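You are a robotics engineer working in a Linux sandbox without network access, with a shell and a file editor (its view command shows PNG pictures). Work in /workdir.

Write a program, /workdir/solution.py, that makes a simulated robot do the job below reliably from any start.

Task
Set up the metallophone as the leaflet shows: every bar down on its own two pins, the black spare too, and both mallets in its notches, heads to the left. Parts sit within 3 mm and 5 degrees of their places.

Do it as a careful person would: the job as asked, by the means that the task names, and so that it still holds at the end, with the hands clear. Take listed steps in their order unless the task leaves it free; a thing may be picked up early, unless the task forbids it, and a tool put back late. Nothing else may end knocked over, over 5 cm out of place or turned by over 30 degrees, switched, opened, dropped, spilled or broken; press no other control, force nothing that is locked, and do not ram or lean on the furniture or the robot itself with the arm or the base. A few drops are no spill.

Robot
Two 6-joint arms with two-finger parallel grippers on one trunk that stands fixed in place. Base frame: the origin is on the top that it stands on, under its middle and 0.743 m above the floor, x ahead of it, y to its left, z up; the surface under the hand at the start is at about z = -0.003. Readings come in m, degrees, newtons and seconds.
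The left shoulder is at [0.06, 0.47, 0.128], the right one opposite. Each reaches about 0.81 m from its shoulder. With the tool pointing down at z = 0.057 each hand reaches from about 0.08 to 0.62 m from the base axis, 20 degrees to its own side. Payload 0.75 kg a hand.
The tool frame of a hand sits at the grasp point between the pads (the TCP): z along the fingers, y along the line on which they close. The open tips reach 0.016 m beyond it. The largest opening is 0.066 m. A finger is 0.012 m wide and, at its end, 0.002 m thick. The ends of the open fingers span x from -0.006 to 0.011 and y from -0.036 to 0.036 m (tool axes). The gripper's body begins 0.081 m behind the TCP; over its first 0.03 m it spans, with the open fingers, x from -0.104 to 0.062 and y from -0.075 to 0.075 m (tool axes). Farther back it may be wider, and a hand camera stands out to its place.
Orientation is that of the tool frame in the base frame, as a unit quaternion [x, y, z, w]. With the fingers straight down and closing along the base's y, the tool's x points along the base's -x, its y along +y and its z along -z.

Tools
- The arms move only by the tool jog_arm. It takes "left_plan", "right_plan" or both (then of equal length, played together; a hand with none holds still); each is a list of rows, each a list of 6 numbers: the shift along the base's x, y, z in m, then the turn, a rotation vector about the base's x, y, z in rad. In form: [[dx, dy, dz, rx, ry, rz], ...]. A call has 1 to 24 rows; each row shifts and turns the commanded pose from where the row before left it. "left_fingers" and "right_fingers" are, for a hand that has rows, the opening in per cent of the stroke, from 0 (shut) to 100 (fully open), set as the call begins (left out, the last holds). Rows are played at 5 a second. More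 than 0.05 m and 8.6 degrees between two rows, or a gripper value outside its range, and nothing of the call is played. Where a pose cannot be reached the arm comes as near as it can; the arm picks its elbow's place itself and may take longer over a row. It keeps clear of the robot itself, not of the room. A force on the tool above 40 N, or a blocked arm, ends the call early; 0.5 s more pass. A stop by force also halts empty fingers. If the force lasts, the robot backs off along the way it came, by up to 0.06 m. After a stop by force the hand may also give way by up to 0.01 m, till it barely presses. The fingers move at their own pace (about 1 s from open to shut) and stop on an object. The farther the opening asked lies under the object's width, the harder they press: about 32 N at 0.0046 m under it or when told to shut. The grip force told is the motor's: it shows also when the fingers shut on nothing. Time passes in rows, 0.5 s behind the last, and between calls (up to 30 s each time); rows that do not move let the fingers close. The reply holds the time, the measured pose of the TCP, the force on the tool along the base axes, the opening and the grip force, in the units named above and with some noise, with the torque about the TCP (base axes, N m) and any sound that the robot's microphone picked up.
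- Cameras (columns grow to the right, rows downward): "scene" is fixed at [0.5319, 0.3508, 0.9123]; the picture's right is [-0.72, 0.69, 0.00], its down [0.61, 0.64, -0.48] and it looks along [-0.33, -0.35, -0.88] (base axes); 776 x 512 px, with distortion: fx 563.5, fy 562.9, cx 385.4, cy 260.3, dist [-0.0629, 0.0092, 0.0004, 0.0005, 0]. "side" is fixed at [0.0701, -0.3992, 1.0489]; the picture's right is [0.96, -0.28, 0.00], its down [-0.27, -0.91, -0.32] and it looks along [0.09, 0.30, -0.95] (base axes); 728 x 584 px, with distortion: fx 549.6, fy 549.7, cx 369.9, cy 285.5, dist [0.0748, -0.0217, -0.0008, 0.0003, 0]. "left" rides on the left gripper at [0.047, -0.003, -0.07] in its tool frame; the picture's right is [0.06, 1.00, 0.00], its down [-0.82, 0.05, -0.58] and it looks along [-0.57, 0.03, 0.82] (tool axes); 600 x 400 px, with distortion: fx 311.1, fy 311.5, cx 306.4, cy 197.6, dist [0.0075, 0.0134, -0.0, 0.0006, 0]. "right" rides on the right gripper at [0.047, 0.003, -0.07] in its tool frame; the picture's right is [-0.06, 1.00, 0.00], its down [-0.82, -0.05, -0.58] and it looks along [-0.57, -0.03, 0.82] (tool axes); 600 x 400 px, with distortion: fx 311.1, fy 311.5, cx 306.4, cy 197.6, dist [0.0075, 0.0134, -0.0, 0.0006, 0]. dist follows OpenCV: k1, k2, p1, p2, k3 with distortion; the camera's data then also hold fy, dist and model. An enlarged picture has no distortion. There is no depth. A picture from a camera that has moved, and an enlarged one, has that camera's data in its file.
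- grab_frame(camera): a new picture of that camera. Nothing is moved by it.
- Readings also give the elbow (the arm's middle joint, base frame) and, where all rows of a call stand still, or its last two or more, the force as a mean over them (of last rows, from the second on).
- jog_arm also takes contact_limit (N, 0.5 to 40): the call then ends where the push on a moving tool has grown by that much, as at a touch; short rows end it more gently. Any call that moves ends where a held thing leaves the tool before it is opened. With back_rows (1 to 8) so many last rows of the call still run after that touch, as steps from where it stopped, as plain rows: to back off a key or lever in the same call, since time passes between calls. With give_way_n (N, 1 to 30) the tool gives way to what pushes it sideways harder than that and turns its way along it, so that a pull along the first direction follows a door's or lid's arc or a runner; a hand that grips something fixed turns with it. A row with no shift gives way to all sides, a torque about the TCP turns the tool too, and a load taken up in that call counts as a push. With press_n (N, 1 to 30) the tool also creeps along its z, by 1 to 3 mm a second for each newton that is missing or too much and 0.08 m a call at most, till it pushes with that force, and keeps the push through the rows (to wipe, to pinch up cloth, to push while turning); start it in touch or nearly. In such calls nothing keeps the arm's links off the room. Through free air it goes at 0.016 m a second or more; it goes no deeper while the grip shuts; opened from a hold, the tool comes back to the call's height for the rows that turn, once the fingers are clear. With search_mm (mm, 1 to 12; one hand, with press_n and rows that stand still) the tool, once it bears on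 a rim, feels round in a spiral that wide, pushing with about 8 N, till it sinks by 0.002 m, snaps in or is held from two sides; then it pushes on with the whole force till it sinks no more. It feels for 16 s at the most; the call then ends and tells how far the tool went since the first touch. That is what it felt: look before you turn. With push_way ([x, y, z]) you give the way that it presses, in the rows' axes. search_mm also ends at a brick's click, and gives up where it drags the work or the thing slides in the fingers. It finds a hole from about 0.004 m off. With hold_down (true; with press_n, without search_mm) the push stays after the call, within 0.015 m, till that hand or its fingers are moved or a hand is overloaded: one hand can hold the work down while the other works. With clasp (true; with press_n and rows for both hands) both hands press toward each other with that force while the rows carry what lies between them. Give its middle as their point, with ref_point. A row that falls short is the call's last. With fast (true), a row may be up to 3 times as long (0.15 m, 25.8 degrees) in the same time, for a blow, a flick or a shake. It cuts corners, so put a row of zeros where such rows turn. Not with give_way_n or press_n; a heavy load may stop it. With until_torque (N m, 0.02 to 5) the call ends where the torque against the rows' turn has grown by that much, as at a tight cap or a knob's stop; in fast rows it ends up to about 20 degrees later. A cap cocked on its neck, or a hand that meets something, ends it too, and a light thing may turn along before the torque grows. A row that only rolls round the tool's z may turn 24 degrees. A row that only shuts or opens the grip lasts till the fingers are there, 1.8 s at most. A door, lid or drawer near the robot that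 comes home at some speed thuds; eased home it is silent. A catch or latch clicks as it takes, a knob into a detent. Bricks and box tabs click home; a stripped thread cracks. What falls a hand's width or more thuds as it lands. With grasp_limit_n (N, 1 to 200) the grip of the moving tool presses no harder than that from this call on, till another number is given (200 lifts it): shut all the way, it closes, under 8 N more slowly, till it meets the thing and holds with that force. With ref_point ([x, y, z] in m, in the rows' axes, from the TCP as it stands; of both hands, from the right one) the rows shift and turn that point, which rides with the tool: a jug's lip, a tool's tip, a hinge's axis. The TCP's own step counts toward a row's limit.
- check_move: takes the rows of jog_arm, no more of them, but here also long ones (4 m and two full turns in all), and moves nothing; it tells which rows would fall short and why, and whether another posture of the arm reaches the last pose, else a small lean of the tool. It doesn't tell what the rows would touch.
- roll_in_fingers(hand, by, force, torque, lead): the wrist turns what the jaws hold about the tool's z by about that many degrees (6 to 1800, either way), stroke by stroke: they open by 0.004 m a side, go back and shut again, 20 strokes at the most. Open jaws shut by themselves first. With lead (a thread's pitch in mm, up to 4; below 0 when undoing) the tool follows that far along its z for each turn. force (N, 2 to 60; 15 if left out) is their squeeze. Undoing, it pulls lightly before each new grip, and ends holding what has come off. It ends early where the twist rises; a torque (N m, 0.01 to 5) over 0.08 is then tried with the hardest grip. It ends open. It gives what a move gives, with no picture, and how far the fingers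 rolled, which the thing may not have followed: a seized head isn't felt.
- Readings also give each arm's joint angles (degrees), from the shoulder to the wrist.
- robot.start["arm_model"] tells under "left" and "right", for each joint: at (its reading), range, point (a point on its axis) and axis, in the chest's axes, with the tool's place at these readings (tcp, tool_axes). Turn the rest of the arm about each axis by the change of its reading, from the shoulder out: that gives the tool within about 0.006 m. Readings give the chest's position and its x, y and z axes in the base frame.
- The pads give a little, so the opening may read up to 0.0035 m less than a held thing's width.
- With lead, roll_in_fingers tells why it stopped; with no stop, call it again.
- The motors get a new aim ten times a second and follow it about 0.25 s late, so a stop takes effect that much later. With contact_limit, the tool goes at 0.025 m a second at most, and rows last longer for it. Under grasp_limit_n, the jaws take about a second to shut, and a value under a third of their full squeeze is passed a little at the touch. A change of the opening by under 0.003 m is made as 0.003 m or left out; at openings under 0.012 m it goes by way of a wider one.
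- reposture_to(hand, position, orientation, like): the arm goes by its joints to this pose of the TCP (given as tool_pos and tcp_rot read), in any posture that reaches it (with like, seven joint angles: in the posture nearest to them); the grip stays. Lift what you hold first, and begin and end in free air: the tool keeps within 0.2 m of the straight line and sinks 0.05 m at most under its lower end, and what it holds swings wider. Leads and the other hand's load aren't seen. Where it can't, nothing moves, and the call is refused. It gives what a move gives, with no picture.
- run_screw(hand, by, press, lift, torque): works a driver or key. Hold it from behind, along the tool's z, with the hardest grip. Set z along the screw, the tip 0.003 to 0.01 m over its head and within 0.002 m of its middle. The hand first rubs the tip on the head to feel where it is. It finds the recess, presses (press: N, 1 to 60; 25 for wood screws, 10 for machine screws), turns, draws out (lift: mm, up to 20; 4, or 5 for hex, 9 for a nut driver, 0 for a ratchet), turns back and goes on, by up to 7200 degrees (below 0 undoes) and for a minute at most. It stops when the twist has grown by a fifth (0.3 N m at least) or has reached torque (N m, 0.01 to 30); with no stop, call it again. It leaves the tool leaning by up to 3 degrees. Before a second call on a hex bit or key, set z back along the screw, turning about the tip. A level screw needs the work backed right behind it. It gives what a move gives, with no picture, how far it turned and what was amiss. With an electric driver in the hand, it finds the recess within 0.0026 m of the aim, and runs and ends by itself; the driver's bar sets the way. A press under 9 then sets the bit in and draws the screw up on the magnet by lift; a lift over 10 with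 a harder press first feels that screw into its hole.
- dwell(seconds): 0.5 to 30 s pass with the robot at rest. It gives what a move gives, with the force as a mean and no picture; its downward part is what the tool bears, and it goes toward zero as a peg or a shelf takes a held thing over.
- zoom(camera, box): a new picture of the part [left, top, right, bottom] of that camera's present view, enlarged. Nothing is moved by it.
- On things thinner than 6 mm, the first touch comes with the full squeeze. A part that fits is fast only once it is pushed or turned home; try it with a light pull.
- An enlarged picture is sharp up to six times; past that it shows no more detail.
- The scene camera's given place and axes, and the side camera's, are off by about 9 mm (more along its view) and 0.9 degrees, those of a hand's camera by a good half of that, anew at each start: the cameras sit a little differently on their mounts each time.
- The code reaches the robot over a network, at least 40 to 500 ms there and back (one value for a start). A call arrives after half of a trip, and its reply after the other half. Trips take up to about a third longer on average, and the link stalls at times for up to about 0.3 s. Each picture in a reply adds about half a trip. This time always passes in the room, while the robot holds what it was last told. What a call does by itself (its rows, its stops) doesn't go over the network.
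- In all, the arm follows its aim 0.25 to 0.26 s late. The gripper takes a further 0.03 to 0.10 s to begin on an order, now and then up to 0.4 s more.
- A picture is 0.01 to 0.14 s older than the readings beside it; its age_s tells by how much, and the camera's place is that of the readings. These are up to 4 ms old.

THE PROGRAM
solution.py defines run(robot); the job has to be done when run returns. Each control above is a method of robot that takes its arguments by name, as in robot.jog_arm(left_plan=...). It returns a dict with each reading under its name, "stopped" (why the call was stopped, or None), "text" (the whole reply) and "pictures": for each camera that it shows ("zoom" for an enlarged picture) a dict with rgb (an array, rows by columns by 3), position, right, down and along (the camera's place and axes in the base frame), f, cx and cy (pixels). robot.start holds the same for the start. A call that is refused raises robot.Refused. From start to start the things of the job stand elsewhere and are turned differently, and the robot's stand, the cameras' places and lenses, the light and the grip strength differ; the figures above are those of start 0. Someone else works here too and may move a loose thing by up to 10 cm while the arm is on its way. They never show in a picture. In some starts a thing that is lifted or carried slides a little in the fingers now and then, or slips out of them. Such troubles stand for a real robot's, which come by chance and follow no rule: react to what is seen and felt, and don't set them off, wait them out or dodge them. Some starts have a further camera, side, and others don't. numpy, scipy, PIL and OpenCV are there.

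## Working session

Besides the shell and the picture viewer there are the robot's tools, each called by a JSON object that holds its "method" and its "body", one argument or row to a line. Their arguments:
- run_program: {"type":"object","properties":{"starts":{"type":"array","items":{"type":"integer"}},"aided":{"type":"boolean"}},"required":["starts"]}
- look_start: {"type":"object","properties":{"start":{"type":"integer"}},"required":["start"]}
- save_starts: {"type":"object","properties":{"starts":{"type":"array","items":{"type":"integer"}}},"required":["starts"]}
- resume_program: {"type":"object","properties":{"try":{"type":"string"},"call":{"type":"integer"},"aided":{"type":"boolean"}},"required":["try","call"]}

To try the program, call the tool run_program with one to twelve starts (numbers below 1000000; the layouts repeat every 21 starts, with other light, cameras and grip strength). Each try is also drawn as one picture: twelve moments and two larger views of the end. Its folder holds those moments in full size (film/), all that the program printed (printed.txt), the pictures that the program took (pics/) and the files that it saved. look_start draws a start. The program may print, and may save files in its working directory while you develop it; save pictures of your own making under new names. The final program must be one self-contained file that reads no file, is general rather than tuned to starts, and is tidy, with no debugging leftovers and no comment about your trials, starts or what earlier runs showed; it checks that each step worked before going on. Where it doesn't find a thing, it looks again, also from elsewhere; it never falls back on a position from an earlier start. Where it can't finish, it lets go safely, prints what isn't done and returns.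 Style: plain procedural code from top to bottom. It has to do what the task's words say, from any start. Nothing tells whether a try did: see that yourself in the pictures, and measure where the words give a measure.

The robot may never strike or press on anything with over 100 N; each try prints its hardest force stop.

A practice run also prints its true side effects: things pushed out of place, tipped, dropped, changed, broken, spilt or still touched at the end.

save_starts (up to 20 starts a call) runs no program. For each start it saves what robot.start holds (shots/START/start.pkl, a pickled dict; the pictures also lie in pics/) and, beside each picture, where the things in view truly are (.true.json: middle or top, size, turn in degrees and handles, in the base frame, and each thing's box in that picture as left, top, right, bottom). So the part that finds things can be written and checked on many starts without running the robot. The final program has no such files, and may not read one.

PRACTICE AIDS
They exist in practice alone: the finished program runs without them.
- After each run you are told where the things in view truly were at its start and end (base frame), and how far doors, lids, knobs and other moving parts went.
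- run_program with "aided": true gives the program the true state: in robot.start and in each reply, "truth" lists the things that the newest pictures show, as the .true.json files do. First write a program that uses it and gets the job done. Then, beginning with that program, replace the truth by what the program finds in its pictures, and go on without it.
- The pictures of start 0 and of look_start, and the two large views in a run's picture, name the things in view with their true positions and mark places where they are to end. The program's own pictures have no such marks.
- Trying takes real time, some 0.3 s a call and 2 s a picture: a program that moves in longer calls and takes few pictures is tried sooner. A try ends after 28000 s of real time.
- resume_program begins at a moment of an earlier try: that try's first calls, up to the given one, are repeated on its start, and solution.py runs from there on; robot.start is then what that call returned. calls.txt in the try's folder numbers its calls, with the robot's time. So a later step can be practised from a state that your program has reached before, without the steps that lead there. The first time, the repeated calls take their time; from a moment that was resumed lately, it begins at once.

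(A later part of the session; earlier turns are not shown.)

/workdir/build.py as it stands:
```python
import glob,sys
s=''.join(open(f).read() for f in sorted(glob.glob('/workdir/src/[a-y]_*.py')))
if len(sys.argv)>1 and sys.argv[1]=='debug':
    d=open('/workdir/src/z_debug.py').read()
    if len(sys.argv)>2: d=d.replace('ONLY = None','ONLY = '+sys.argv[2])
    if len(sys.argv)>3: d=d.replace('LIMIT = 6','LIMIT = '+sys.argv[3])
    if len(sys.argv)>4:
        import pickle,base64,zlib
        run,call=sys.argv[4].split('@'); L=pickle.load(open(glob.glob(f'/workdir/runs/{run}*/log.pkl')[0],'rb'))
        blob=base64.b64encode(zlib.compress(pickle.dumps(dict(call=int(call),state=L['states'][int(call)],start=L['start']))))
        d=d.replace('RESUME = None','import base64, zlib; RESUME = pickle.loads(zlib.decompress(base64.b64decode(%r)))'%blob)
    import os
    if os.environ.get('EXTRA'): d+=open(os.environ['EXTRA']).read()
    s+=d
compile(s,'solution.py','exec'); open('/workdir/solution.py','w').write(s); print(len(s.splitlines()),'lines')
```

View /workdir/m0.png

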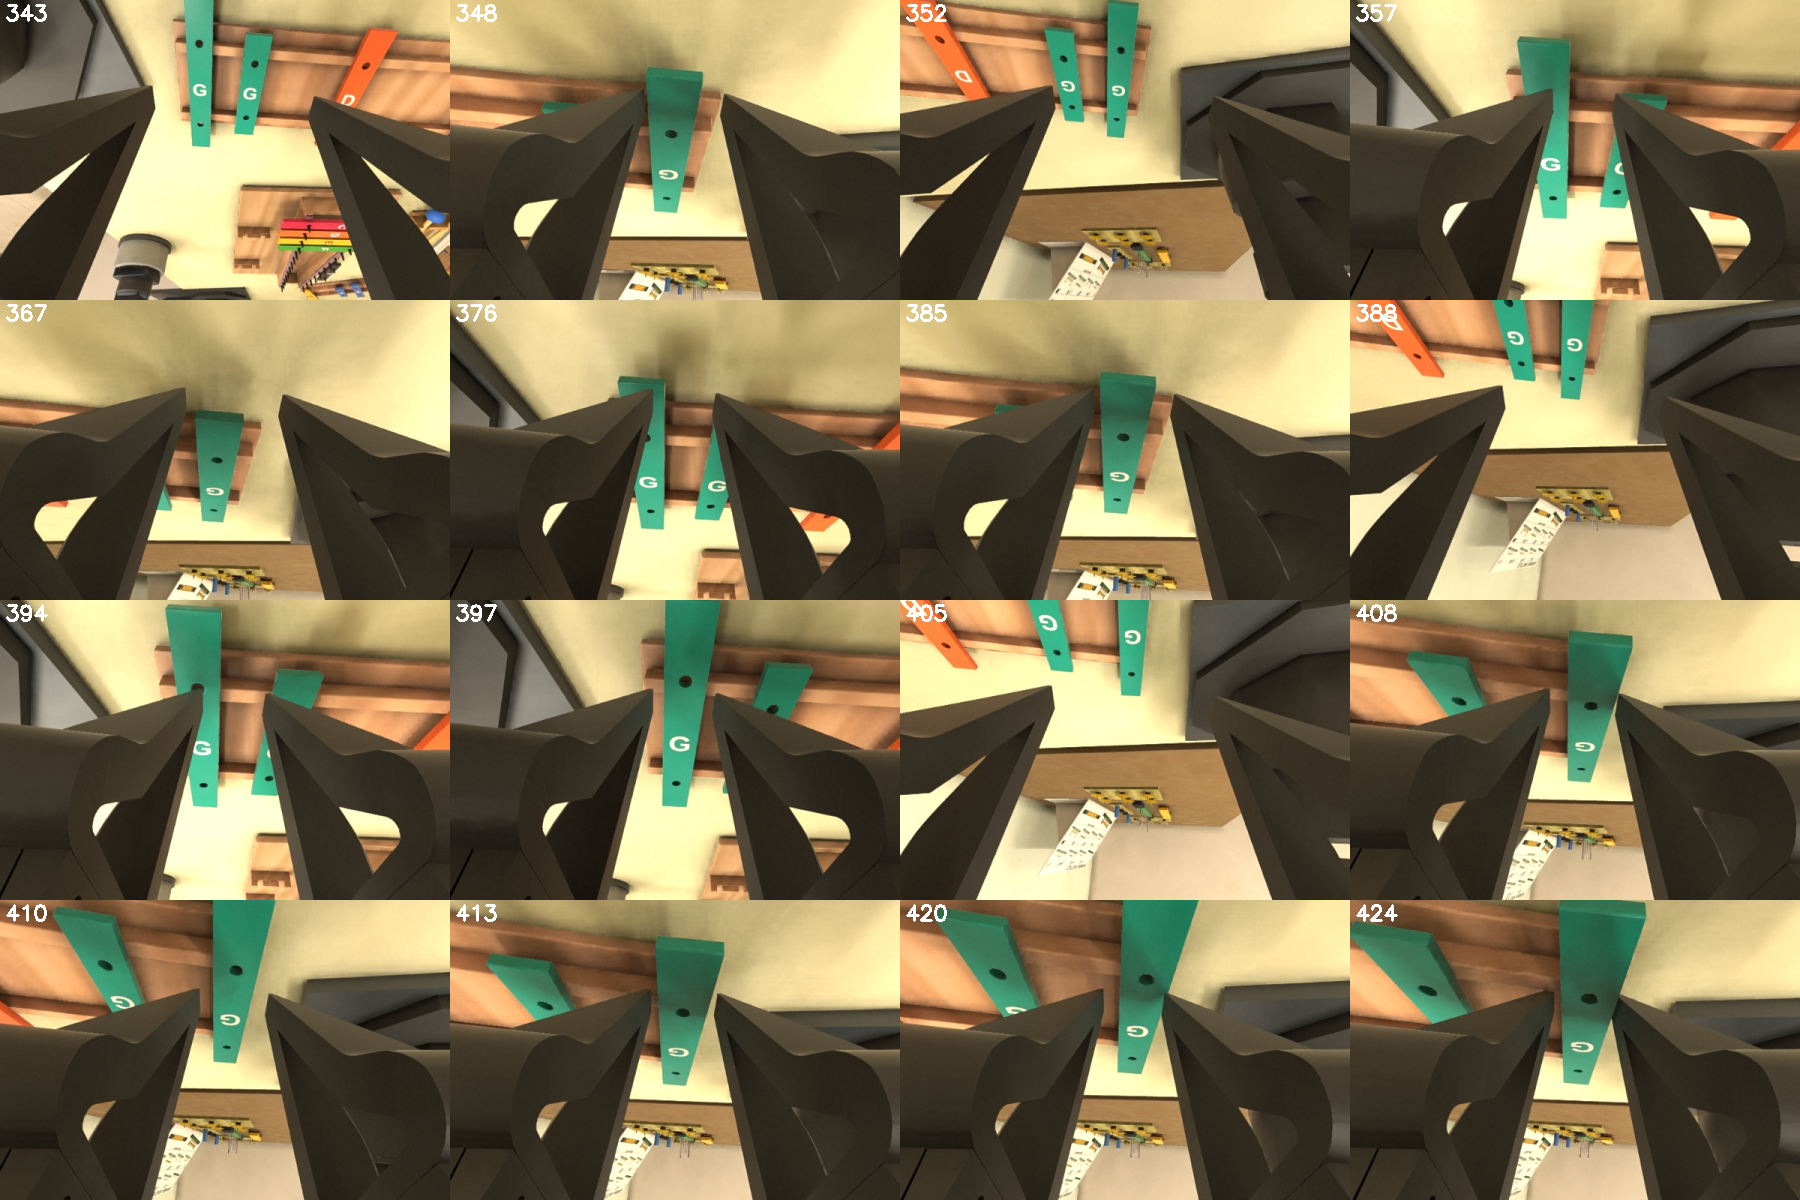

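```bash
cd /workdir && cat src/g_plan.py; sed -n 340,362p runs/043_start74/calls.txt; cat src/z_debug.py
```

```text
# ---------------------------------------------------------------- choosing the arm, the grip and the way

DEPTH = 2 * MM
OVER = np.diag([-1.0, 1.0, -1.0, 1.0])


def grips_for(part):
    """Tool poses in a part's axes, with the way that the camera faces along it and where along it the tips are."""
    places, rolls = np.arange(60, 171, 22) * MM, (0, -12, 12, -24, 24)
    if part.is_bar:
        places, rolls = np.r_[-66:-18:12, -18:18:6, 18:67:12] * MM, (0, -7, 7, -14, 14)
        places = places[np.abs(places) < part.length / 2 - 6 * MM]
    grips = []
    for way, pitch, roll in product((1, -1), (0, -10, 10, -20, 20, -30, 30), rolls):
        R = turn((0, roll * DEG, 0)) @ turn((pitch * DEG, 0, 0)) @ turn(UP * -way * np.pi / 2) @ DOWN
        deep = part.thick / 2 + DEPTH + part.is_bar * part.width / 2 * np.sin(abs(roll) * DEG)
        grips += [(pose((0, place, 0), R) @ pose(UP * deep - TIP), way, place, roll) for place in places]
    return [np.array(column) for column in zip(*grips)]


def riding(tools, points):
    """Where points of the hand are at each of many tool poses."""
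    return points @ tools[:, :3, :3].transpose(0, 2, 1) + tools[:, None, :3, 3]


def room_for_fingers(tools, opening, width, shape):
    """For each tool pose, how near the fingers come to a shape as they go down and shut."""
    inside = list(product((-5, 5), np.linspace(width / 2, opening / 2, 3) / MM, (0, -7, -14)))
    outside = [(x * (5 + 0.27 * up) - 0.1 * up, opening / 2 / MM + 1.7 + 0.37 * up, -up) for x in (-1, 0, 1)
               for up in (0, 7, 15, 25, 40)]
    points = np.array([(x, side * y, z) for x, y, z in inside + outside for side in (-1, 1)]) * MM + TIP
    points = riding(tools, points)
    middle = points.reshape(-1, 3).mean(0)
    near = [s for s in shape if distance_to([s], middle) < norm(points - middle).max() + 0.01]
    return distance_to(near, points).min(1)


def room_for_hand(job, tools):
    """For each tool pose, how near the gripper's body comes to the frame, the racks and the robot's own post."""
    bulk = placed([block(0, 20, 185, 95, 0, FELT + PIN_HEIGHT, 'wood', 0)], job.frame)
    bulk += [block(0, 0, 900, 900, 0, 28, 'wood', 0)]
    bulk += [block(0, 0, 45, 45, 0, 100, 'black', 0), block(-20, 0, 35, 20, 0, 400, 'black', 0)]
    body = np.array(list(product((-104, -50, 0, 62), (-75, 0, 75), (-81,)))) * MM
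    return distance_to(bulk, riding(tools, body)).min(1)


def loose_parts(job, but):
    return [part for part in job.parts if part is not but and part.rest is None and part.score >= 0.5]


def obstacles(job, part):
    """The solids that the fingers have to keep clear of, but for the flat tops that parts lie on."""
    loose = [s for other in loose_parts(job, part) for s in placed(other.shape, other.T)]
    return placed(scenery(job, part)[1:], job.frame) + loose


def room_at_shoulders(job, tools, opening):
    """For each tool pose, how far the fingers are from the zones around the arms' feet that they may not enter."""
    corners = np.array(list(product((-0.007, 0.007), (-opening / 2 - 0.008, opening / 2 + 0.008), (-0.025,))))
    return np.min([norm((riding(tools, corners) - arm.points[1])[..., :2]) for arm in job.arms], (0, 2)) - 0.131


def lack(room, wanted, scale):
    return ((wanted * MM - room).clip(0) / (scale * MM)) ** 2


def stance_costs(job, part, T, grips, openings, use):
    """For a part at T: what each grip costs with each arm (inf if that can't do it), and the best opening for it."""
    tools = T @ grips
    high = tools + pose(UP * max(TRAVEL - T[2, 3], 0.04)) - np.eye(4)
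    low = np.array([stretch(arm, tools) for arm in job.arms])
    reach = np.maximum(low, [stretch(arm, high) - 6 * MM for arm in job.arms])
    lean = np.arccos(np.clip(-tools[:, 2, 2], -1, 1))
    costs = lack(REACH - reach, 37, 35) + lack(low, 195, 10) + (lean / (22 * DEG)) ** 2
    costs += [lack(ELBOW_ROOM - elbow_out(arm, high), 0, 12) for arm in job.arms]
    costs[(reach > REACH - 3 * MM) | (low < FOLDED) | ~use] = np.inf
    open_to, live = np.full(len(grips), openings[0]), np.isfinite(costs).any(0)
    if live.any():
        shape, tools, cramp = obstacles(job, part), tools[live], []
        for opening in openings:
            room = np.minimum(room_for_fingers(tools, opening, part.width, shape), (opening - part.width) / 2)
            cramp.append(lack(room, 5, 3) + lack(room, 8, 30) + lack(room_at_shoulders(job, tools, opening), 20, 10))
        open_to[live] = np.array(openings)[np.argmin(cramp, 0)]
        costs[:, live] += np.min(cramp, 0) + lack(room_for_hand(job, tools), 15, 7)
    return costs, open_to


def posture_cost(job, arm, T, opening):
    """What a tool pose costs as the robot itself reckons it, by its readings; inf if the joints can't take it."""
    joints = joints_for(arm, T, 9 * DEG)
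    return np.inf if joints is None else lack(room_at_shoulders(job, tool_at(arm, joints)[0][None], opening), 13, 3.5)[0]


def best_move(job, part, start, goals, onward=None, allowed=True):
    """The cheapest way to carry a part with one grip to one of its seats, or of other goals with their onward costs."""
    (grips, ways, places, rolls), seating = part.grips, onward is None
    if part.is_bar:
        hole = part.keys[1, 1] - ways * places + TIP[0]
        liking = np.minimum(((hole - 0.02) / 0.016) ** 2, 9 if seating else 2) + (np.abs(places) - 0.018).clip(0) / 0.008
        liking += places.clip(-0.018, 0.018) * start[2, 1] / (1.5 * MM) + (rolls / 7) ** 2
    else:
        liking = ((places - (0.09 if part.missed else 0.11)) / 0.05) ** 2 + 4 * (ways < 0)
    liking = liking + sum(2 * (np.abs(places - place) < 7 * MM) for place in part.missed)
    use = (rolls == 0) | (not (seating and part.is_bar))
    slack = np.array([5] if len(part.missed) % 2 else [20, 13, 8, 5]) * MM
    taking, openings = stance_costs(job, part, start, grips, part.width + slack, use)
    taking = np.where(allowed, taking, np.inf)
    use = np.isfinite(taking).any(0)
    if not seating:
        use &= (taking + liking).min(0) < (taking + liking).min() + 8
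    costs = np.array([taking + liking + stance_costs(job, part, goal, grips, [part.release], use)[0] for goal in goals])
    costs += 0 if seating else np.reshape(onward, (-1, 1, 1))
    for k, arm in enumerate(job.arms):
        facing = (start @ grips)[:, :3, 0] @ tool_pose(arm)[:3, 0]
        costs[:, k] += 0.6 if arm.parked else 0.25 * (1 - facing)
    best, least = None, np.inf
    for g, a, k in zip(*np.unravel_index(np.argsort(costs, None)[:300], costs.shape)):
        if costs[g, a, k] >= least:
            break
        cost = costs[g, a, k] + sum(posture_cost(job, job.arms[a], T @ grips[k], openings[k]) for T in (start, goals[g]))
        if cost < least:
            best, least = SimpleNamespace(cost=cost, arm=job.arms[a], grip=grips[k], way=ways[k], place=places[k], tries=0,
                                          opening=openings[k], goal=inv(job.frame) @ goals[g], seating=seating), cost
    return best


def seats_of(job, part):
    rolls = (0,) if part.is_bar else (0, -12, 12, -24, 24, -36, 36)
    return [rolled(job.frame @ part.seat, roll) for roll in rolls]


def lay_bys(job, part):
    """Free places on the frame's board where a part can be laid down, the roomiest first."""
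    x, y, yaw = (v.ravel() for v in np.meshgrid(np.arange(-150, 151, 10) * MM, np.arange(-100, -39, 6) * MM,
                                                np.arange(0, 180, 10) * DEG))
    half = norm(part.ends[1] - part.ends[0]) / 2
    local = [(a, b) for a in (-0.01, 0.01) for b in np.linspace(-half, half, 15)]
    across, along = np.array(local + [(a, b) for a in (-0.024, 0.024) for b in (-0.02, 0, 0.02)]).T
    cos, sin = np.cos(yaw)[:, None], np.sin(yaw)[:, None]
    points = np.stack(np.broadcast_arrays(x[:, None] + cos * across - sin * along, y[:, None] + sin * across + cos * along,
                                          np.reshape([0.025, 0.045], (2, 1, 1))), -1)
    low = [s for s in placed(obstacles(job, part), inv(job.frame)) if s.colour != 'pin']
    room = np.minimum(distance_to(low, points).min((0, 2)), (y + 0.118 - 0.02 * np.abs(np.cos(yaw))) / 2).clip(None, 0.02)
    best = [k for k in apart(np.c_[x, y, 0.06 * yaw], room - 0.02 * np.abs(x), 0.035, 9) if room[k] > 5 * MM]
    height = BOARD * MM + part.belly
    return [job.frame @ flat(x[k], y[k], height, yaw[k] + flip) @ pose(-part.ends.mean(0)) for k in best for flip in (0, np.pi)]


def relays_for(job, part):
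    """The free places from which a part can be seated, each with what that costs."""
    relays = [(place, best_move(job, part, place, seats_of(job, part))) for place in lay_bys(job, part)]
    return [(place, move.cost + 3) for place, move in relays if move]


def on_edge(T):
    return abs(T[2, 0]) > 0.64


def extra_depth(job, part, move):
    """How much deeper than usual to grip: less on a bar that may lie on another, more on a mallet of doubtful height."""
    if part.is_bar:
        there = part.T @ pose((0, move.place, 0))
        piled = any(other.is_bar and gap_between(there, other, other.T) < 0.022 for other in loose_parts(job, part))
        return -(DEPTH + MM) * piled
    tip = moved(part.T @ move.grip, TIP)
    room = min(tip[2], distance_to(placed(scenery(job, part), job.frame), tip))
    return np.clip(room - MM, 0, 5 * MM) * troubled(part)


def hemmed_in(job, part):
    """Whether a bar lies on the table and has just been missed twice."""
    return part.is_bar and len(part.missed) % 3 == 2 and part.T[2, 3] < 0.01 and not over_frame(job, part.T, 0)


def to_be_turned(part):
    return part.face_down and part.turnings < 5


def plan_move(job, part):
    """Straight to the seat if one grip does that well, else by way of a place where it can be taken anew."""
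    if to_be_turned(part) or on_edge(part.T):
        T = level(part.T) if on_edge(part.T) else part.T
        options = [best_move(job, part, T, [T], [0])]
    else:
        options = [best_move(job, part, part.T, seats_of(job, part))]
        if options[0] is None or options[0].cost > 9:
            relays = relays_for(job, part)
            options.append(relays and best_move(job, part, part.T, *zip(*relays)))
    options = [move for move in options if move]
    if not options:
        part.score = 0.0
        raise Setback('the %s is out of reach' % part.name)
    return min(options, key=lambda move: move.cost)


def wrist_strain(arm, T):
    """How far a tool pose twists the wrist, or straightens it so that it can't be steered."""
    joints = joints_for(arm, T, 15 * DEG)
    return np.inf if joints is None else norm(joints[[3, 5]]) + 6 * max(40 * DEG - joints[4], 0)


def plan_hand_over(job, giver, taker):
    """The pose in the air at which the taker gets a bar by its other face, and its move from there to the board."""
    bar, (_, ways, places, rolls) = giver.held, giver.held.grips
    beside = (ways * (places - giver.move.place) > 0.035) & (rolls == 0)
    allowed = np.array([beside & (arm is taker) for arm in job.arms])
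    moves = [best_move(job, bar, place, [place], [onward], allowed) for place, onward in relays_for(job, bar)]
    facing = turn((-np.sign(taker.points[1, 1]) * np.pi / 2, 0, 0))
    meetings = [pose((MIDDLE, 0, 0.22), facing @ turn(UP * spin * DEG)) for spin in range(0, 360, 30)]
    for move in sorted(filter(None, moves), key=lambda move: move.cost):
        strains = [max(wrist_strain(taker, T @ move.grip), wrist_strain(giver, T @ OVER @ inv(giver.grip))) for T in meetings]
        if min(strains) < np.inf:
            return meetings[np.argmin(strains)], move
    raise Setback('the hands cannot pass the %s' % bar.name)
340 815.0 s jog_arm
341 815.2 s grab_frame
342 820.3 s grab_frame
343 824.0 s jog_arm
344 829.4 s jog_arm
345 830.9 s jog_arm
346 835.2 s jog_arm
347 835.3 s grab_frame
348 839.3 s jog_arm
349 839.4 s grab_frame
350 841.3 s jog_arm
351 843.9 s jog_arm
352 847.4 s jog_arm
353 849.8 s jog_arm
354 851.7 s jog_arm
355 861.7 s jog_arm
356 867.1 s jog_arm
357 867.3 s grab_frame
358 875.1 s jog_arm
359 879.3 s jog_arm
360 879.5 s grab_frame
361 883.3 s jog_arm
362 883.5 s grab_frame


# ---- development hooks
import pickle, sys, traceback, time as _time
np.set_printoptions(suppress=True, linewidth=200, precision=1)
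DBG = SimpleNamespace(trace=None, fits=[], moves=[], pics=0, calls=0, t=0.0, job=None, depth=0, truth=[], t0=_time.time())
def tr(*a):
    print('%4d %6.1f' % (DBG.calls, DBG.t), ' ' * DBG.depth, *a, file=DBG.trace, flush=True)
class Spy:
    def __init__(self, robot): self.r = robot; self.start = robot.start; self.Refused = robot.Refused
    def __getattr__(self, name):
        def call(**kw):
            out = getattr(self.r, name)(**kw); DBG.calls += 1; DBG.t = out.get('time', DBG.t)
            for p in out.get('pictures', {}).values(): DBG.pics += 1; p['n'] = DBG.calls
            if name == 'jog_arm':
                DBG.moves.append((DBG.calls, kw, {k: v for k, v in out.items() if k not in ('pictures', 'text', 'truth')}))
                if out['stopped'] or 'out of reach' in out['text']: tr('!!', out['stopped'], [v for k, v in out.items() if 'reach' in k])
                extra = [k for k in out if 'sound' in k or 'heard' in k]
                if extra: tr('SOUND', [(k, out[k]) for k in extra])
            if 'truth' in out: DBG.truth.append((DBG.calls, out['truth']))
            return out
        return call
_view_of = view_of
def view_of(p):
    v = _view_of(p); v.n = p.get('n', 0); return v
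_fit_pose = fit_pose
def fit_pose(view, T0, shape, cov, others=(), ground='table'):
    f = _fit_pose(view, T0, shape, cov, others, ground)
    what = 'fingers' if shape[0].kind == 'line' else 'frame' if len(shape) > 9 else shape[0].colour
    slim = lambda S: [(s.kind, s.c.astype(np.float32), s.A.astype(np.float32), s.colour, s.trust, s.taper) for s in S]
    DBG.fits.append(dict(n=view.n, what=what, T0=T0, T=f.T.copy(), cov=cov, shape=slim(shape), others=slim(others), ground=ground, VT=view.T.copy(),
                         hidden=cv2.imencode('.png', view.hidden)[1], support=f.support, count=f.count, off=f.off, caller=sys._getframe(2).f_code.co_name))
    d = twist_of(inv(T0) @ f.T)
    back = ' '.join('%.1f' % f.good[f.edges.owner == k].mean() for k in range(len(shape)) if (f.edges.owner == k).any()) if len(shape) < 4 and f.count else ''
    tr('fit#%d %s sup %.2f n %d off %.1f' % (len(DBG.fits) - 1, what, f.support, f.count, f.off), d[:3] / MM, d[3:] / DEG, back)
    return f
def _wrap(name, after=None, before=None):
    inner = globals()[name]
    def outer(*a, **k):
        if before is not False: tr(name, *([before(*a, **k)] if before else []))
        DBG.depth += before is not False
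        try: out = inner(*a, **k)
        finally: DBG.depth -= before is not False
        if after: after(out, *a, **k)
        return out
    globals()[name] = outer
def _res(tag):
    def after(out, arm, T, *a, **k):
        d = step_between(T, tool_pose(arm)); tr(tag, arm.name[0], T[:3, 3] / MM, 'left', d[:3] / MM, d[3:] / DEG, 'w %.1f' % (arm.width / MM))
    return after
_wrap('go', _res('go'), False); _wrap('come_down', _res('down'), False); _wrap('travel', _res('travel'), False)
_wrap('misfit', lambda o, *a: tr('misfit %.2f' % (o[0] / MM), o[1] / MM), False)
_wrap('plan_move', lambda m, job, part: tr('plan', m.arm.name, 'cost %.1f way %d place %.0f open %.0f lean %.0f' % (m.cost, m.way, m.place / MM, m.opening / MM, np.degrees(np.arccos(min(1, -m.grip[2, 2])))), 'seat' if m.seating else 'RELAY'), False)
_wrap('spot', lambda o, job, view, area, part, h, *a: tr('spot h %.0f' % (h / MM), ' '.join('%s:%.2f' % (t.name[0] + '-' + t.name.split()[1], s) for t, T, s in o)), False)
_wrap('calibrate', lambda o, job, arm: tr('mount', twist_of(arm.mount @ inv(arm.told_mount))[:3] / MM, 'offset', arm.offset / DEG))
_wrap('inspect', lambda o, job, part, m: tr('at', part.T[:3, 3] / MM, 'yaw %.1f tilt %.1f roll %.0f' % (yaw_of(level(part.T)) / DEG, np.degrees(np.arcsin(part.T[2, 1])), np.degrees(np.arctan2(-part.T[2, 0], part.T[2, 2]))), 'SEATED' if part.rest is not None else ''))
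_wrap('note_seat', lambda o, job, part, T: tr('seat?', part.name, o, ((moved(inv(job.frame @ part.seat) @ T, part.keys) - part.keys) / MM).ravel()), False)
_wrap('gauge_slope', lambda o, job, part, m: tr('gauged', part.T[:3, 3] / MM, 'yaw %.1f tilt %.1f' % (yaw_of(level(part.T)) / DEG, np.degrees(np.arcsin(part.T[2, 1])))))
_wrap('worth', lambda o, *a: tr('worth %.2f' % o), False)
_wrap('slip_in', lambda o, *a: tr('slip_in', o), False)
_wrap('sight_again', lambda o, job, arm, part: tr('tip', moved(inv(part.T) @ tool_pose(arm), TIP) / MM, o), False)
_wrap('sight_load', lambda o, job, arm, *a: tr('grip', moved(inv(arm.grip), TIP) / MM, 'w %.1f' % (arm.width / MM)), False)
for _n in ('grasp', 'deliver', 'seat_load', 'lay_down', 'let_go', 'put_back', 'turn_over', 'lay_flat', 'coax_free', 'locate_frame', 'search', 'review'): _wrap(_n)
DBG.states = {}
RESUME = None
def _keep(job, part=None):
    DBG.job = job
    if all(a.held is None for a in job.arms):
        DBG.states[DBG.calls] = pickle.dumps(dict(job={k: getattr(job, k) for k in ('frame', 'frame_in_doubt')},
            parts=[{k: getattr(p, k) for k in ('T', 'score', 'rest', 'ruled_out', 'missed', 'strayed_from', 'face_down')} for p in job.parts],
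            arms=[{k: getattr(a, k) for k in ('offset', 'side', 'mount', 'told_mount', 'joints', 'width', 'parked', 'adrift')} for a in job.arms]))
    return '======== ' + part.name if part else ''
_wrap('advance', None, _keep); _wrap('centre', None, _keep); _wrap('stand_clear', None, _keep)
_Setback_init = Setback.__init__
LIMIT = 6
def _count(self, *a):
    tr('SETBACK', *a); _Setback_init(self, *a); DBG.setbacks = getattr(DBG, 'setbacks', 0) + 1
    if DBG.setbacks > LIMIT: raise KeyboardInterrupt
Setback.__init__ = _count
ONLY = None
_set_up = set_up
def set_up(job, part):
    if RESUME and not DBG.job:
        DBG.job = job; state = pickle.loads(RESUME['state']); vars(job).update(state['job']); DBG.calls = DBG.first = RESUME['call']
        for things, facts in ((job.parts, state['parts']), (job.arms, state['arms'])):
            for thing, fact in zip(things, facts): vars(thing).update(fact)
        for arm in job.arms: arm.finger_fits = [0] * 3
    if ONLY is None or job.parts.index(part) in ONLY: _set_up(job, part)
_run = run
def run(robot):
    DBG.trace = open('trace.txt', 'w')
    spy = Spy(robot)
    if RESUME:
        spy.start = RESUME['start']
        for p in spy.start['pictures'].values(): p['rgb'] = np.zeros(p['rgb'], np.uint8)
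    DBG.start = {**{k: v for k, v in spy.start.items() if k != 'truth'}, 'pictures': {c: {**p, 'rgb': np.shape(p['rgb'])} for c, p in spy.start['pictures'].items()}}
    try: _run(spy)
    except KeyboardInterrupt: print('cut short by the setback limit')
    except Exception: traceback.print_exc(file=sys.stdout); raise
    finally:
        print('setbacks', getattr(DBG, 'setbacks', 0), 'calls', DBG.calls, 'pics', DBG.pics, 'robot time %.0f real %.0f' % (DBG.t, _time.time() - DBG.t0))
        job = DBG.job
        state = job and dict(frame=job.frame, mounts=[a.mount for a in job.arms], offsets=[a.offset for a in job.arms], rest=[p.rest for p in job.parts])
        pickle.dump(dict(fits=DBG.fits, moves=DBG.moves, state=state, truth=DBG.truth, states=DBG.states, start=DBG.start, first=getattr(DBG, 'first', 0), last=DBG.calls), open('log.pkl', 'wb'))
```

View /workdir/runs/043_start74/film/07_839s.png

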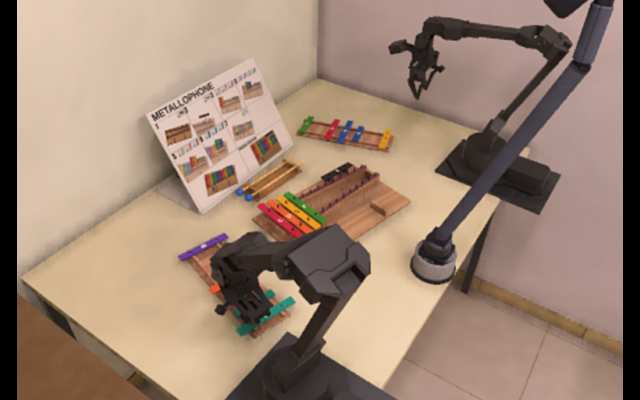

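```bash
cd /workdir && python3 build.py debug "range(0,7)" 25 && cat tr.sh sm.sh
```

```text
2204 lines
#!/bin/bash
awk -v a=$2 -v b=$3 '$1>=a && $1<=b' /workdir/runs/${1%%:*}_start$( [[ $1 == *:* ]] && echo ${1##*:} || echo '*' )/trace.txt | grep -v -E "${HIDE:-grip \[}" | sed 's/  */ /g' | cut -c1-${4:-150}
#!/bin/bash
# one line per go; RUN or RUN:start
for d in /workdir/runs/${1%%:*}_start$( [[ $1 == *:* ]] && echo ${1##*:} || echo '*' ); do echo "== $(basename $d)"
grep -E "========|SETBACK|SEATED|  plan | review|locate_frame|search|put_back|slip_in|turn_over|lay_flat|coax_free" $d/trace.txt | sed 's/  */ /g' | awk '{ if ($3=="centre") {printf "\n%s CENTRE %s:", $1,$5} else if ($3=="advance") {printf "\n%s %s %s:", $1,$5,$6} else if ($3=="plan") {printf " %s%s%s", toupper(substr($4,1,1)), ($8==1?"+":"-"), ($NF=="RELAY"?">":"")} else if ($3=="SETBACK") {printf " [%s", $1; for(i=5;i<=NF&&i<=18;i++) printf " %s",$i; printf "]"} else if ($NF=="SEATED") printf " OK"; else if ($3=="slip_in") printf " in%s", substr($4,1,1); else printf " %s",$3 }' | if [ -z "$2" ]; then grep -v -E '^[0-9]+ [a-z]+ [a-z]+:( locate_frame)?( search)?( [LR][+-]>?){2,3}( inT OK)?$'; else cat; fi; done
```

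{"method": "run_program", "body": {
  "starts": [74]
}}

```text
start 74: the program ran to its end; ended at 1064 s after 418 calls; force stops 1, the hardest at 42 N; side effects: none; picture: runs/044_start74/film.png
truly, at the start (base frame, m): metallophone frame middle [0.312, -0.025, 0.02], turned -102.0 degrees; long red bar middle [0.312, 0.34, 0.009], turned -15.0 degrees; long orange bar middle [0.41, -0.393, 0.009], turned 18.0 degrees; long yellow bar middle [0.443, 0.305, 0.009], turned -15.0 degrees; long green bar middle [0.581, -0.337, 0.009], turned 18.0 degrees; long teal bar middle [0.225, 0.363, 0.009], turned -15.0 degrees; long blue bar middle [0.496, -0.365, 0.009], turned 18.0 degrees; long purple bar middle [0.486, 0.294, 0.009], turned -15.0 degrees; short red bar middle [0.539, -0.351, 0.009], turned 18.0 degrees; short orange bar middle [0.356, 0.328, 0.009], turned -15.0 degrees; short yellow bar middle [0.367, -0.406, 0.009], turned 18.0 degrees; short green bar middle [0.624, -0.323, 0.009], turned 18.0 degrees; short teal bar middle [0.269, 0.351, 0.009], turned -15.0 degrees; short blue bar middle [0.453, -0.379, 0.009], turned 18.0 degrees; spare black bar middle [0.399, 0.317, 0.009], turned -15.0 degrees; ball mallet middle [0.512, -0.025, 0.012], turned -95.0 degrees
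truly, at the end (base frame, m): metallophone frame middle [0.312, -0.025, 0.02], turned -102.0 degrees; long red bar middle [0.372, 0.128, 0.037], turned -102.0 degrees; long orange bar middle [0.366, 0.103, 0.037], turned -102.0 degrees; long yellow bar middle [0.361, 0.076, 0.037], turned -102.0 degrees; long green bar middle [0.355, 0.048, 0.037], turned -102.0 degrees; long teal bar middle [0.35, 0.022, 0.037], turned -102.0 degrees; long blue bar middle [0.342, -0.004, 0.037], turned -102.0 degrees; long purple bar middle [0.489, 0.292, 0.009], turned -15.0 degrees; short red bar middle [0.539, -0.351, 0.009], turned 18.0 degrees; short orange bar middle [0.359, 0.327, 0.009], turned -15.0 degrees; short yellow bar middle [0.368, -0.406, 0.009], turned 18.0 degrees; short green bar middle [0.624, -0.323, 0.009], turned 18.0 degrees; short teal bar middle [0.271, 0.351, 0.009], turned -15.0 degrees; short blue bar middle [0.453, -0.379, 0.009], turned 18.0 degrees; spare black bar middle [0.39, -0.155, 0.017], turned 169.0 degrees; ball mallet middle [0.512, -0.025, 0.012], turned -95.0 degrees
Setback: the fingers did not get down beside the spare black bar
Setback: the spare black bar has left the fingers
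Setback: the spare black bar has left the fingers
Setback: the frame is not where it was
Setback: the fingers did not get down beside the long teal bar
Setback: the fingers did not get down beside the long teal bar
Setback: the fingers did not get down beside the long teal bar
Setback: the left arm was stopped: stopped in row 5 (left hand): the force on the tool passed its limit at 42 N (the readings are from after the stop); the commanded pose is now the measured one
Not done: long purple bar, short red bar, short orange bar, short yellow bar, short green bar, short teal bar, short blue bar, first mallet, second mallet
setbacks 8 calls 418 pics 136 robot time 1061 real 1254
```

```bash
cd /workdir && ./sm.sh 044 all; echo; HIDE="spot|worth" ./tr.sh 044:74 0 62 150
```

```text
== 044_start74

0 spare black: locate_frame L+> L+>
39 spare black: R+ R+ [45 fingers did not get down beside the spare black bar]
45 spare black: R- R- [63 spare black bar has left the fingers]
63 spare black: [65 spare black bar has left the fingers]
65 spare black: put_back search R+ [77 frame is not where it was]
77 spare black: locate_frame R- R- inT OK
124 long red: L+ L+ L+ inT OK
153 long orange: search R-> R->
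196 long orange: L- L- inT OK
222 long yellow: L- L- inT OK
246 long green: R+> R+>
267 long green: L+ L+ inT OK
294 long teal: L+ L- [301 fingers did not get down beside the long teal bar]
301 long teal: L- L+ [309 fingers did not get down beside the long teal bar]
309 long teal: L+ L- coax_free
320 long teal: L- L+ [329 fingers did not get down beside the long teal bar]
329 long teal: L+ L+ L+ [342 left arm was stopped: stopped in row 5 (left hand): the force on the]
342 long teal: L- L- coax_free
353 long teal: L+ L+ inT OK
385 long blue: R- R- inT OK review locate_frame
 0 0.0 advance ======== spare black bar
 0 0.0 locate_frame
 1 9.8 travel l [328.1 436.9 220. ] left [ 1.1 -1.1 1.2] [ 0.1 -0.6 0. ] w 66.0
 2 13.1 travel r [ 328.1 -437.3 220. ] left [0.5 0.3 2.3] [ 0. -0.5 -0. ] w 66.0
 3 13.1 fit#0 frame sup 0.28 n 54 off 1.3 [-2.6 -1.9 -1.3] [-0.2 0.3 -1.4] 
 3 13.1 fit#1 frame sup 0.29 n 57 off 1.8 [-0.3 -1.5 1.6] [ 0.3 -1.7 -1.5] 
 3 13.1 fit#2 frame sup 0.30 n 58 off 1.3 [ 0.9 -0.2 2.1] [-0.7 1.7 0.4] 
 3 13.1 fit#3 frame sup 0.21 n 39 off 1.8 [-0.2 1.2 -0.7] [ 0.1 -0.4 -2. ] 
 4 13.1 fit#4 frame sup 0.56 n 135 off 1.9 [ 7.6 -0. 0.9] [-1.6 1. 1.2] 
 4 13.1 fit#5 frame sup 0.12 n 36 off 1.1 [ 7.8 -0. 1. ] [-0.2 0. -0.6] 
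 4 13.1 fit#6 frame sup 0.14 n 40 off 1.1 [ 0.4 2. -3.5] [ 0.3 -0.5 -0.6] 
 4 13.1 fit#7 frame sup 0.11 n 33 off 0.8 [-1.4 -1.2 2. ] [ 0.3 -0.5 -0.3] 
 4 13.1 calibrate
 5 22.8 travel l [255.5 133.9 200. ] left [-2. 0.7 -3.8] [ 0.3 0.2 -0.3] w 66.0
 6 22.8 fit#8 fingers sup 0.98 n 115 off 2.9 [3.9 0.3 6.2] [0.3 0.7 0.6] 
 6 22.8 fit#9 frame sup 0.64 n 267 off 3.3 [25.3 17.4 -5.6] [ 4.7 0.9 -0.5] 
 6 22.8 fit#10 frame sup 0.91 n 374 off 3.3 [52.1 17.5 -8. ] [ 2.2 1.4 -0.3] 
 6 22.8 fit#11 frame sup 0.62 n 259 off 3.7 [-1.4 -2.6 4.8] [ 0.9 -0.1 0. ] 
 6 22.8 fit#12 frame sup 0.60 n 239 off 3.6 [ 1.6 1. -3.2] [-1. -0.4 -0.6] 
 7 27.3 travel l [307.3 131.9 160. ] left [ 0.5 -1.5 -0.5] [ 0.1 -0.2 -0.2] w 66.0
 8 27.3 fit#13 fingers sup 0.93 n 110 off 2.8 [3.9 0.3 6.2] [0.2 0.6 0.5] 
 8 27.3 fit#14 frame sup 0.96 n 429 off 3.9 [-3.5 7.6 10.8] [-0.1 0.1 -0.2] 
 8 27.3 fit#15 frame sup 0.55 n 263 off 3.9 [-1. -0.5 2.7] [0.8 0.9 0.9] 
 8 27.3 fit#16 frame sup 0.59 n 252 off 3.8 [ 1.4 -0.2 -1.9] [-1. -0.9 -0.9] 
 9 31.2 travel l [285.7 82. 130. ] left [-2.7 0.8 -1.6] [-0.1 -0. -0.4] w 66.0
 10 31.2 fit#17 fingers sup 0.99 n 117 off 2.9 [3.9 0.3 6.2] [0.3 0.7 0.6] 
 10 31.2 fit#18 frame sup 0.93 n 467 off 2.7 [-0. 8.2 5.4] [-0. 0. 0.1] 
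 10 31.2 fit#19 frame sup 0.69 n 342 off 4.2 [ 0.1 -0.3 1.3] [ 2. -0.1 0. ] 
 10 31.2 fit#20 frame sup 0.54 n 275 off 3.6 [ 1.1 1.4 -2.7] [-1.5 -0.1 -0.3] 
 10 31.2 mount [-3.8 -0.3 -6.2] offset [ -4.6 -10. 14.1 2.5 -3.6 -4.4]
 10 31.2 calibrate
 11 36.5 travel l [328.1 436.9 220. ] left [-1.7 -2.1 1.5] [-0.2 0.2 0.5] w 66.0
 12 40.6 travel r [261.2 -76.7 200. ] left [-0.8 -1.5 -4. ] [-0.9 0.4 0.1] w 66.0
 13 40.6 fit#21 fingers sup 0.96 n 125 off 1.6 [ 2.3 -1.5 -4.5] [ 0.3 -0.4 -0.2] 
 13 40.6 fit#22 frame sup 0.61 n 290 off 3.6 [39. 18.6 -5.5] [ 4.6 -2. -2.6] 
 13 40.6 fit#23 frame sup 0.95 n 400 off 3.3 [ 63.7 17.8 -10.6] [ 1.2 -1.5 -2.5] 
 13 40.6 fit#24 frame sup 0.53 n 245 off 4.5 [ 2.1 -2.4 7.6] [0.8 0. 0. ] 
 13 40.6 fit#25 frame sup 0.65 n 261 off 5.5 [-6.8 2.4 -7.7] [-0.9 0.1 0. ] 
 14 45.8 travel r [317.6 -74.8 160. ] left [-0.4 -0.2 0.7] [-0. -0.1 0.3] w 66.0
 15 45.8 fit#26 fingers sup 1.00 n 130 off 1.7 [ 2.3 -1.5 -4.6] [ 0.3 -0.4 -0.2] 
 15 45.8 fit#27 frame sup 0.92 n 541 off 4.9 [-11.2 13.9 5.8] [ 0.2 0.2 -0.3] 
 15 45.8 fit#28 frame sup 0.47 n 282 off 1.9 [-0. 1.2 1.2] [-0.7 0. -0. ] 
 15 45.8 fit#29 frame sup 0.65 n 356 off 4.9 [-5.6 1.7 -8.4] [-0.1 0.1 0.1] 
 16 49.8 travel r [287.7 -25. 130. ] left [-1.6 0.9 -3.1] [ 0.1 -0.1 0.4] w 66.0
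 17 49.8 fit#30 fingers sup 0.96 n 125 off 1.7 [ 2.3 -1.5 -4.5] [ 0.2 -0.4 -0.2] 
 17 49.8 fit#31 frame sup 0.92 n 510 off 1.4 [-2.9 -0.4 -4.1] [-0.1 0. -0.3] 
 17 49.8 fit#32 frame sup 0.53 n 313 off 4.1 [ 5.2 -1.6 5.3] [ 0.9 -0.1 -0.1] 
 17 49.8 fit#33 frame sup 0.64 n 327 off 4.4 [-5.8 2.5 -6.5] [-0.3 0.1 0.1] 
 17 49.8 mount [-2.3 1.5 4.5] offset [ 2.7 9.5 -17.2 1.5 6.6 -0.1]
 17 49.8 plan left cost 5.1 way 1 place 12 open 40 lean 0 RELAY
 17 49.8 inspect
 18 60.7 travel r [ 328.1 -437.3 220. ] left [-4.6 3.6 5.1] [ 0.3 -0.3 0.1] w 66.0
 19 66.2 travel l [408.2 376.3 104. ] left [ 4.1 -2. 2. ] [-0.3 0.4 -0.1] w 66.0
 20 66.2 misfit 517.43 [-7.1 -7.1]
 20 66.2 fit#34 black sup 0.88 n 107 off 0.9 [-0.6 -1.3 -2.3] [ 0.5 -0.4 -1.2] 0.9 1.0 0.7
 20 66.2 fit#35 yellow sup 0.97 n 145 off 0.9 [ 1.4 -1.5 -0.6] [ 0.9 -0.1 -0.7] 1.0 0.9 0.9
 20 66.2 seat? spare black bar False [ 127.5 -381. -9.7 124.2 -506.8 -9.2]
 20 66.2 at [359.8 359.9 15.7] yaw -14.4 tilt 0.5 roll -0 
 20 66.2 plan left cost 9.0 way 1 place 12 open 40 lean 0 RELAY
 20 66.2 grasp
 21 74.1 travel l [362.1 369. 104. ] left [ 4.9 -0.9 2.3] [-0.1 -0.2 -0.4] w 66.0
 23 79.2 down l [362.1 368.8 46.3] left [-1.4 -1.5 -1. ] [-0.1 0.5 0.1] w 40.0
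 24 79.2 fit#36 black sup 0.96 n 177 off 0.7 [-1.2 0.9 0.8] [-0.4 0. -0. ] 1.0 0.9 0.9
 24 79.2 tip [ 0.1 9.5 12.5] True
 25 82.2 go l [361.2 370.2 31. ] left [ 0.2 0.8 -0.1] [ 0.1 0.2 -0.1] w 40.0
 26 82.2 fit#37 black sup 0.97 n 206 off 0.9 [-0.1 -1. 1.8] [0.1 0. 0. ] 1.0 0.9 0.9
 26 82.2 tip [ 0.2 13.8 -3.2] True
 27 85.1 go l [360.8 369.2 32.8] left [-1.3 -0.2 -0.3] [ 0. 0.3 -0. ] w 40.0
 28 85.1 fit#38 black sup 0.93 n 196 off 0.4 [-0. 0.7 -0.2] [-0.1 0. 0. ] 1.0 0.8 0.8
 28 85.1 tip [-1.4 10.8 -1.6] True
 30 89.4 go l [359.5 368.5 54.2] left [ 0.1 -0.5 -1.4] [-0. 0.1 0. ] w 19.0
 31 90.9 go l [359.5 368. 105.6] left [ 0.1 -0.8 0.8] [-0.2 0.1 -0.1] w 19.0
 31 90.9 deliver
 32 94.9 travel l [237.1 58.3 105.7] left [-0.1 3.5 -2.4] [ 1.1 -0.1 0. ] w 19.0
 33 94.9 fit#39 black sup 0.94 n 169 off 1.0 [ 0.2 -0.2 -1. ] [-0.4 0. 0.3] 1.0 0.7 1.0
 33 94.9 grip [-0.1 10.4 0.2] w 19.0
 33 94.9 fit#40 frame sup 0.93 n 229 off 2.5 [-0.6 7.5 3. ] [0.2 0.1 0.1] 
 33 94.9 fit#41 frame sup 0.70 n 149 off 0.8 [-0.1 -1.3 -0.5] [ 0.1 -0. -0.1] 
 33 94.9 fit#42 frame sup 0.66 n 181 off 2.0 [-0.3 1.6 -1.1] [-0.8 0.3 0. ] 
 33 94.9 lay_down
 34 99.2 go l [242.2 43.1 59.1] left [ 1.5 0.4 -1.5] [0.3 0.1 0.1] w 19.0
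 35 99.2 fit#43 black sup 0.93 n 167 off 0.3 [-0. 0.1 0.2] [ 0.2 0. -0. ] 1.0 0.7 0.9
 35 99.2 grip [-0.1 10.4 -0.1] w 19.0
 35 99.2 fit#44 frame sup 0.85 n 98 off 2.8 [0.5 2.1 5.8] [ 0.2 -0. -0.1] 
 36 103.3 go l [242.2 43.1 28.8] left [0.2 0.8 0.8] [-0.3 0.1 -0.1] w 19.0
 36 103.3 let_go
 38 107.1 go l [242.3 44.6 49.6] left [-0.4 0.9 0.4] [ 0.1 0.1 -0.3] w 32.0
 39 108.8 go l [241.9 45.5 104. ] left [ 0. -0.7 -0.1] [-0.2 0.1 -0.1] w 32.0
 39 108.8 advance ======== spare black bar
 39 108.8 plan right cost 1.4 way 1 place 12 open 40 lean 0 seat
 39 108.8 inspect
 40 112.8 travel l [328.1 436.9 220. ] left [-3.4 -0.5 1.3] [0.2 0.2 1. ] w 66.0
 41 117.4 travel r [238. 56.9 104. ] left [ 0.5 -2.2 -0. ] [-1.2 -0.5 0. ] w 66.0
 42 117.4 fit#45 frame sup 0.11 n 44 off 3.1 [-1.4 -9.8 -0.7] [-0.6 -0.2 -0.4] 
 42 117.4 fit#46 frame sup 0.89 n 401 off 2.8 [ 17.5 -13.9 -13.9] [-0.3 -0.4 -0.1] 
 42 117.4 fit#47 frame sup 0.64 n 280 off 3.4 [ 0.2 -0.5 0.9] [ 1.6 -0.2 0.2] 
 42 117.4 fit#48 frame sup 0.62 n 289 off 3.9 [-0.2 0.3 -0.8] [-1.9 0.2 -0. ] 
 42 117.4 misfit 250.64 [-11. -11.8]
 42 117.4 fit#49 black sup 0.97 n 77 off 1.1 [-0.4 -1.5 -3.9] [-1.2 -0.4 -1.5] 1.0 0.9 1.0
 42 117.4 fit#50 black sup 0.96 n 91 off 1.8 [ -1.8 -3.8 -12. ] [-0.7 -0.3 -1. ] 1.0 0.9 1.0
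 42 117.4 seat? spare black bar False [ 158.3 -44.7 -14. 189.9 -162. -14.7]
 42 117.4 at [245.4 35.5 10.8] yaw 18.8 tilt -0.7 roll 0 
 42 117.4 plan right cost 0.8 way 1 place 12 open 40 lean 0 seat
 42 117.4 grasp
 44 125.6 down r [242.2 44.8 41.1] left [-3.6 -4.6 -3.9] [0.1 0. 0.3] w 40.0
 45 125.6 fit#51 black sup 0.05 n 9 off 1.6 [ 2.3 -1.5 1.5] [-0.5 0. -0. ] 0.0 0.1 0.0
 45 125.6 fit#52 black sup 0.11 n 22 off 3.5 [ 7.9 -7.3 6.9] [-1.9 0. 5. ] 0.1 0.2 0.0
 45 125.6 tip [-4.1 10.1 10.9] False
 45 125.6 SETBACK the fingers did not get down beside the spare black bar
 45 125.6 advance ======== spare black bar
 45 125.6 plan right cost 2.1 way -1 place -12 open 25 lean 0 seat
 45 125.6 inspect
 46 128.7 go r [239. 41.6 104. ] left [ -5.5 -12.9 -3.8] [0.1 0.1 0.4] w 40.0
 48 138.8 travel r [252.3 15.2 104. ] left [ 4.2 -1.7 2. ] [-0.1 0.2 0.2] w 66.0
 49 138.8 fit#53 frame sup 0.85 n 267 off 4.5 [ 5.3 -9.7 -6.7] [ 0.4 -0.2 -0.1] 
 49 138.8 fit#54 frame sup 0.62 n 227 off 3.1 [ 2.6 -0.8 1.3] [ 1.4 -0.1 -0. ] 
 49 138.8 fit#55 frame sup 0.79 n 223 off 4.5 [-1.3 0.3 -3.8] [-2.2 0.2 -0. ] 
 49 138.8 misfit 249.63 [-14. -14.7]
 49 138.8 fit#56 black sup 0.94 n 131 off 1.3 [ 1. -0.2 1.9] [-0.5 -2.4 1.2] 1.0 0.8 1.0
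 49 138.8 fit#57 black sup 0.93 n 129 off 0.4 [0. 0. 0.1] [ 0.3 1.8 -0.2] 1.0 0.8 0.9
 49 138.8 fit#58 black sup 0.92 n 128 off 0.1 [-0.2 -0. 0.1] [ 0.2 0.5 -0. ] 1.0 0.7 0.8
 49 138.8 fit#59 black sup 0.90 n 126 off 1.9 [ 0.2 -0.1 0.3] [ 0.2 9.4 -0.2] 0.9 0.7 0.8
 49 138.8 fit#60 black sup 0.88 n 120 off 1.1 [-0.1 -0.1 0.2] [ 0.5 -5.7 0.1] 0.9 0.8 0.6
 49 138.8 seat? spare black bar False [ 158.9 -45.9 -12.1 190.5 -163.2 -12.7]
 49 138.8 at [245. 36.8 12.7] yaw 18.8 tilt -0.6 roll 0 
 49 138.8 plan right cost 1.6 way -1 place -12 open 25 lean 0 seat
 49 138.8 grasp
 51 146.6 down r [248. 28.1 43.3] left [ 2.5 -1.2 -1.2] [-0.1 0.3 -0.1] w 24.8
 52 146.6 fit#61 black sup 0.96 n 166 off 2.6 [ 3.1 4.5 -5.7] [ 0.6 0. -0.3] 1.0 0.8 1.0
 52 146.6 tip [ -1.2 -18.6 19.3] True
 53 149.2 go r [249.5 33. 18.4] left [-0.6 -0.8 -0.1] [-0.3 -0.1 -0.1] w 24.8
 54 149.2 fit#62 black sup 0.00 n 0 off 0.0 [0. 0. 0.] [0. 0. 0.] 
 54 149.2 fit#63 black sup 0.00 n 0 off 0.0 [0. 0. 0.] [0. 0. 0.] 
 54 149.2 tip [ -0.8 -12.8 -4.5] False
 56 153.3 go r [247.7 32.5 39.2] left [-0.2 -0.1 -1.8] [-0.1 -0.1 -0. ] w 19.0
 57 155.0 go r [247.4 32.4 104. ] left [-0.5 0.7 -0.5] [0. 0.1 0.3] w 19.0
 57 155.0 deliver
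 59 165.7 travel r [400.7 -75.2 104. ] left [ 3. -2.5 4.3] [ 0.1 0.5 -0.4] w 19.0
 60 165.7 fit#64 black sup 0.93 n 186 off 2.2 [ 0.2 0.6 -2.1] [ 0.4 0. -0.9] 1.0 0.9 0.8
 60 165.7 grip [ -0. -12.6 -2.5] w 19.0
 60 165.7 fit#65 frame sup 0.10 n 16 off 4.5 [ -5.4 -13.2 7.2] [-1.1 0.5 0.1] 
 60 165.7 fit#66 frame sup 0.63 n 69 off 4.9 [-3.1 -9. 29.5] [-0.1 0.5 7.8] 
 60 165.7 fit#67 frame sup 0.60 n 70 off 0.9 [ 0.3 1.7 -0.4] [ 0.2 -0.2 0.1] 
 60 165.7 fit#68 frame sup 0.59 n 69 off 0.8 [ 0.2 -1.8 0.1] [-0.1 -0.2 0.1] 
 60 165.7 seat_load
 61 171.0 down r [397.7 -90.5 58.1] left [ 5.4 -1.9 11.6] [ 0.7 -0.4 -0.7] w 19.1
 62 171.0 fit#69 black sup 0.94 n 189 off 2.5 [-0.1 0.6 2.3] [1.7 0. 0.5] 1.0 1.0 0.7
 62 171.0 grip [ -0.1 -13.4 -4.4] w 19.1
 62 171.0 fit#70 frame sup 0.92 n 77 off 1.3 [-1.8 1.9 -0.7] [0.1 0. 0.1] 
 62 171.0 misfit 4.56 [33. 34.1]
```

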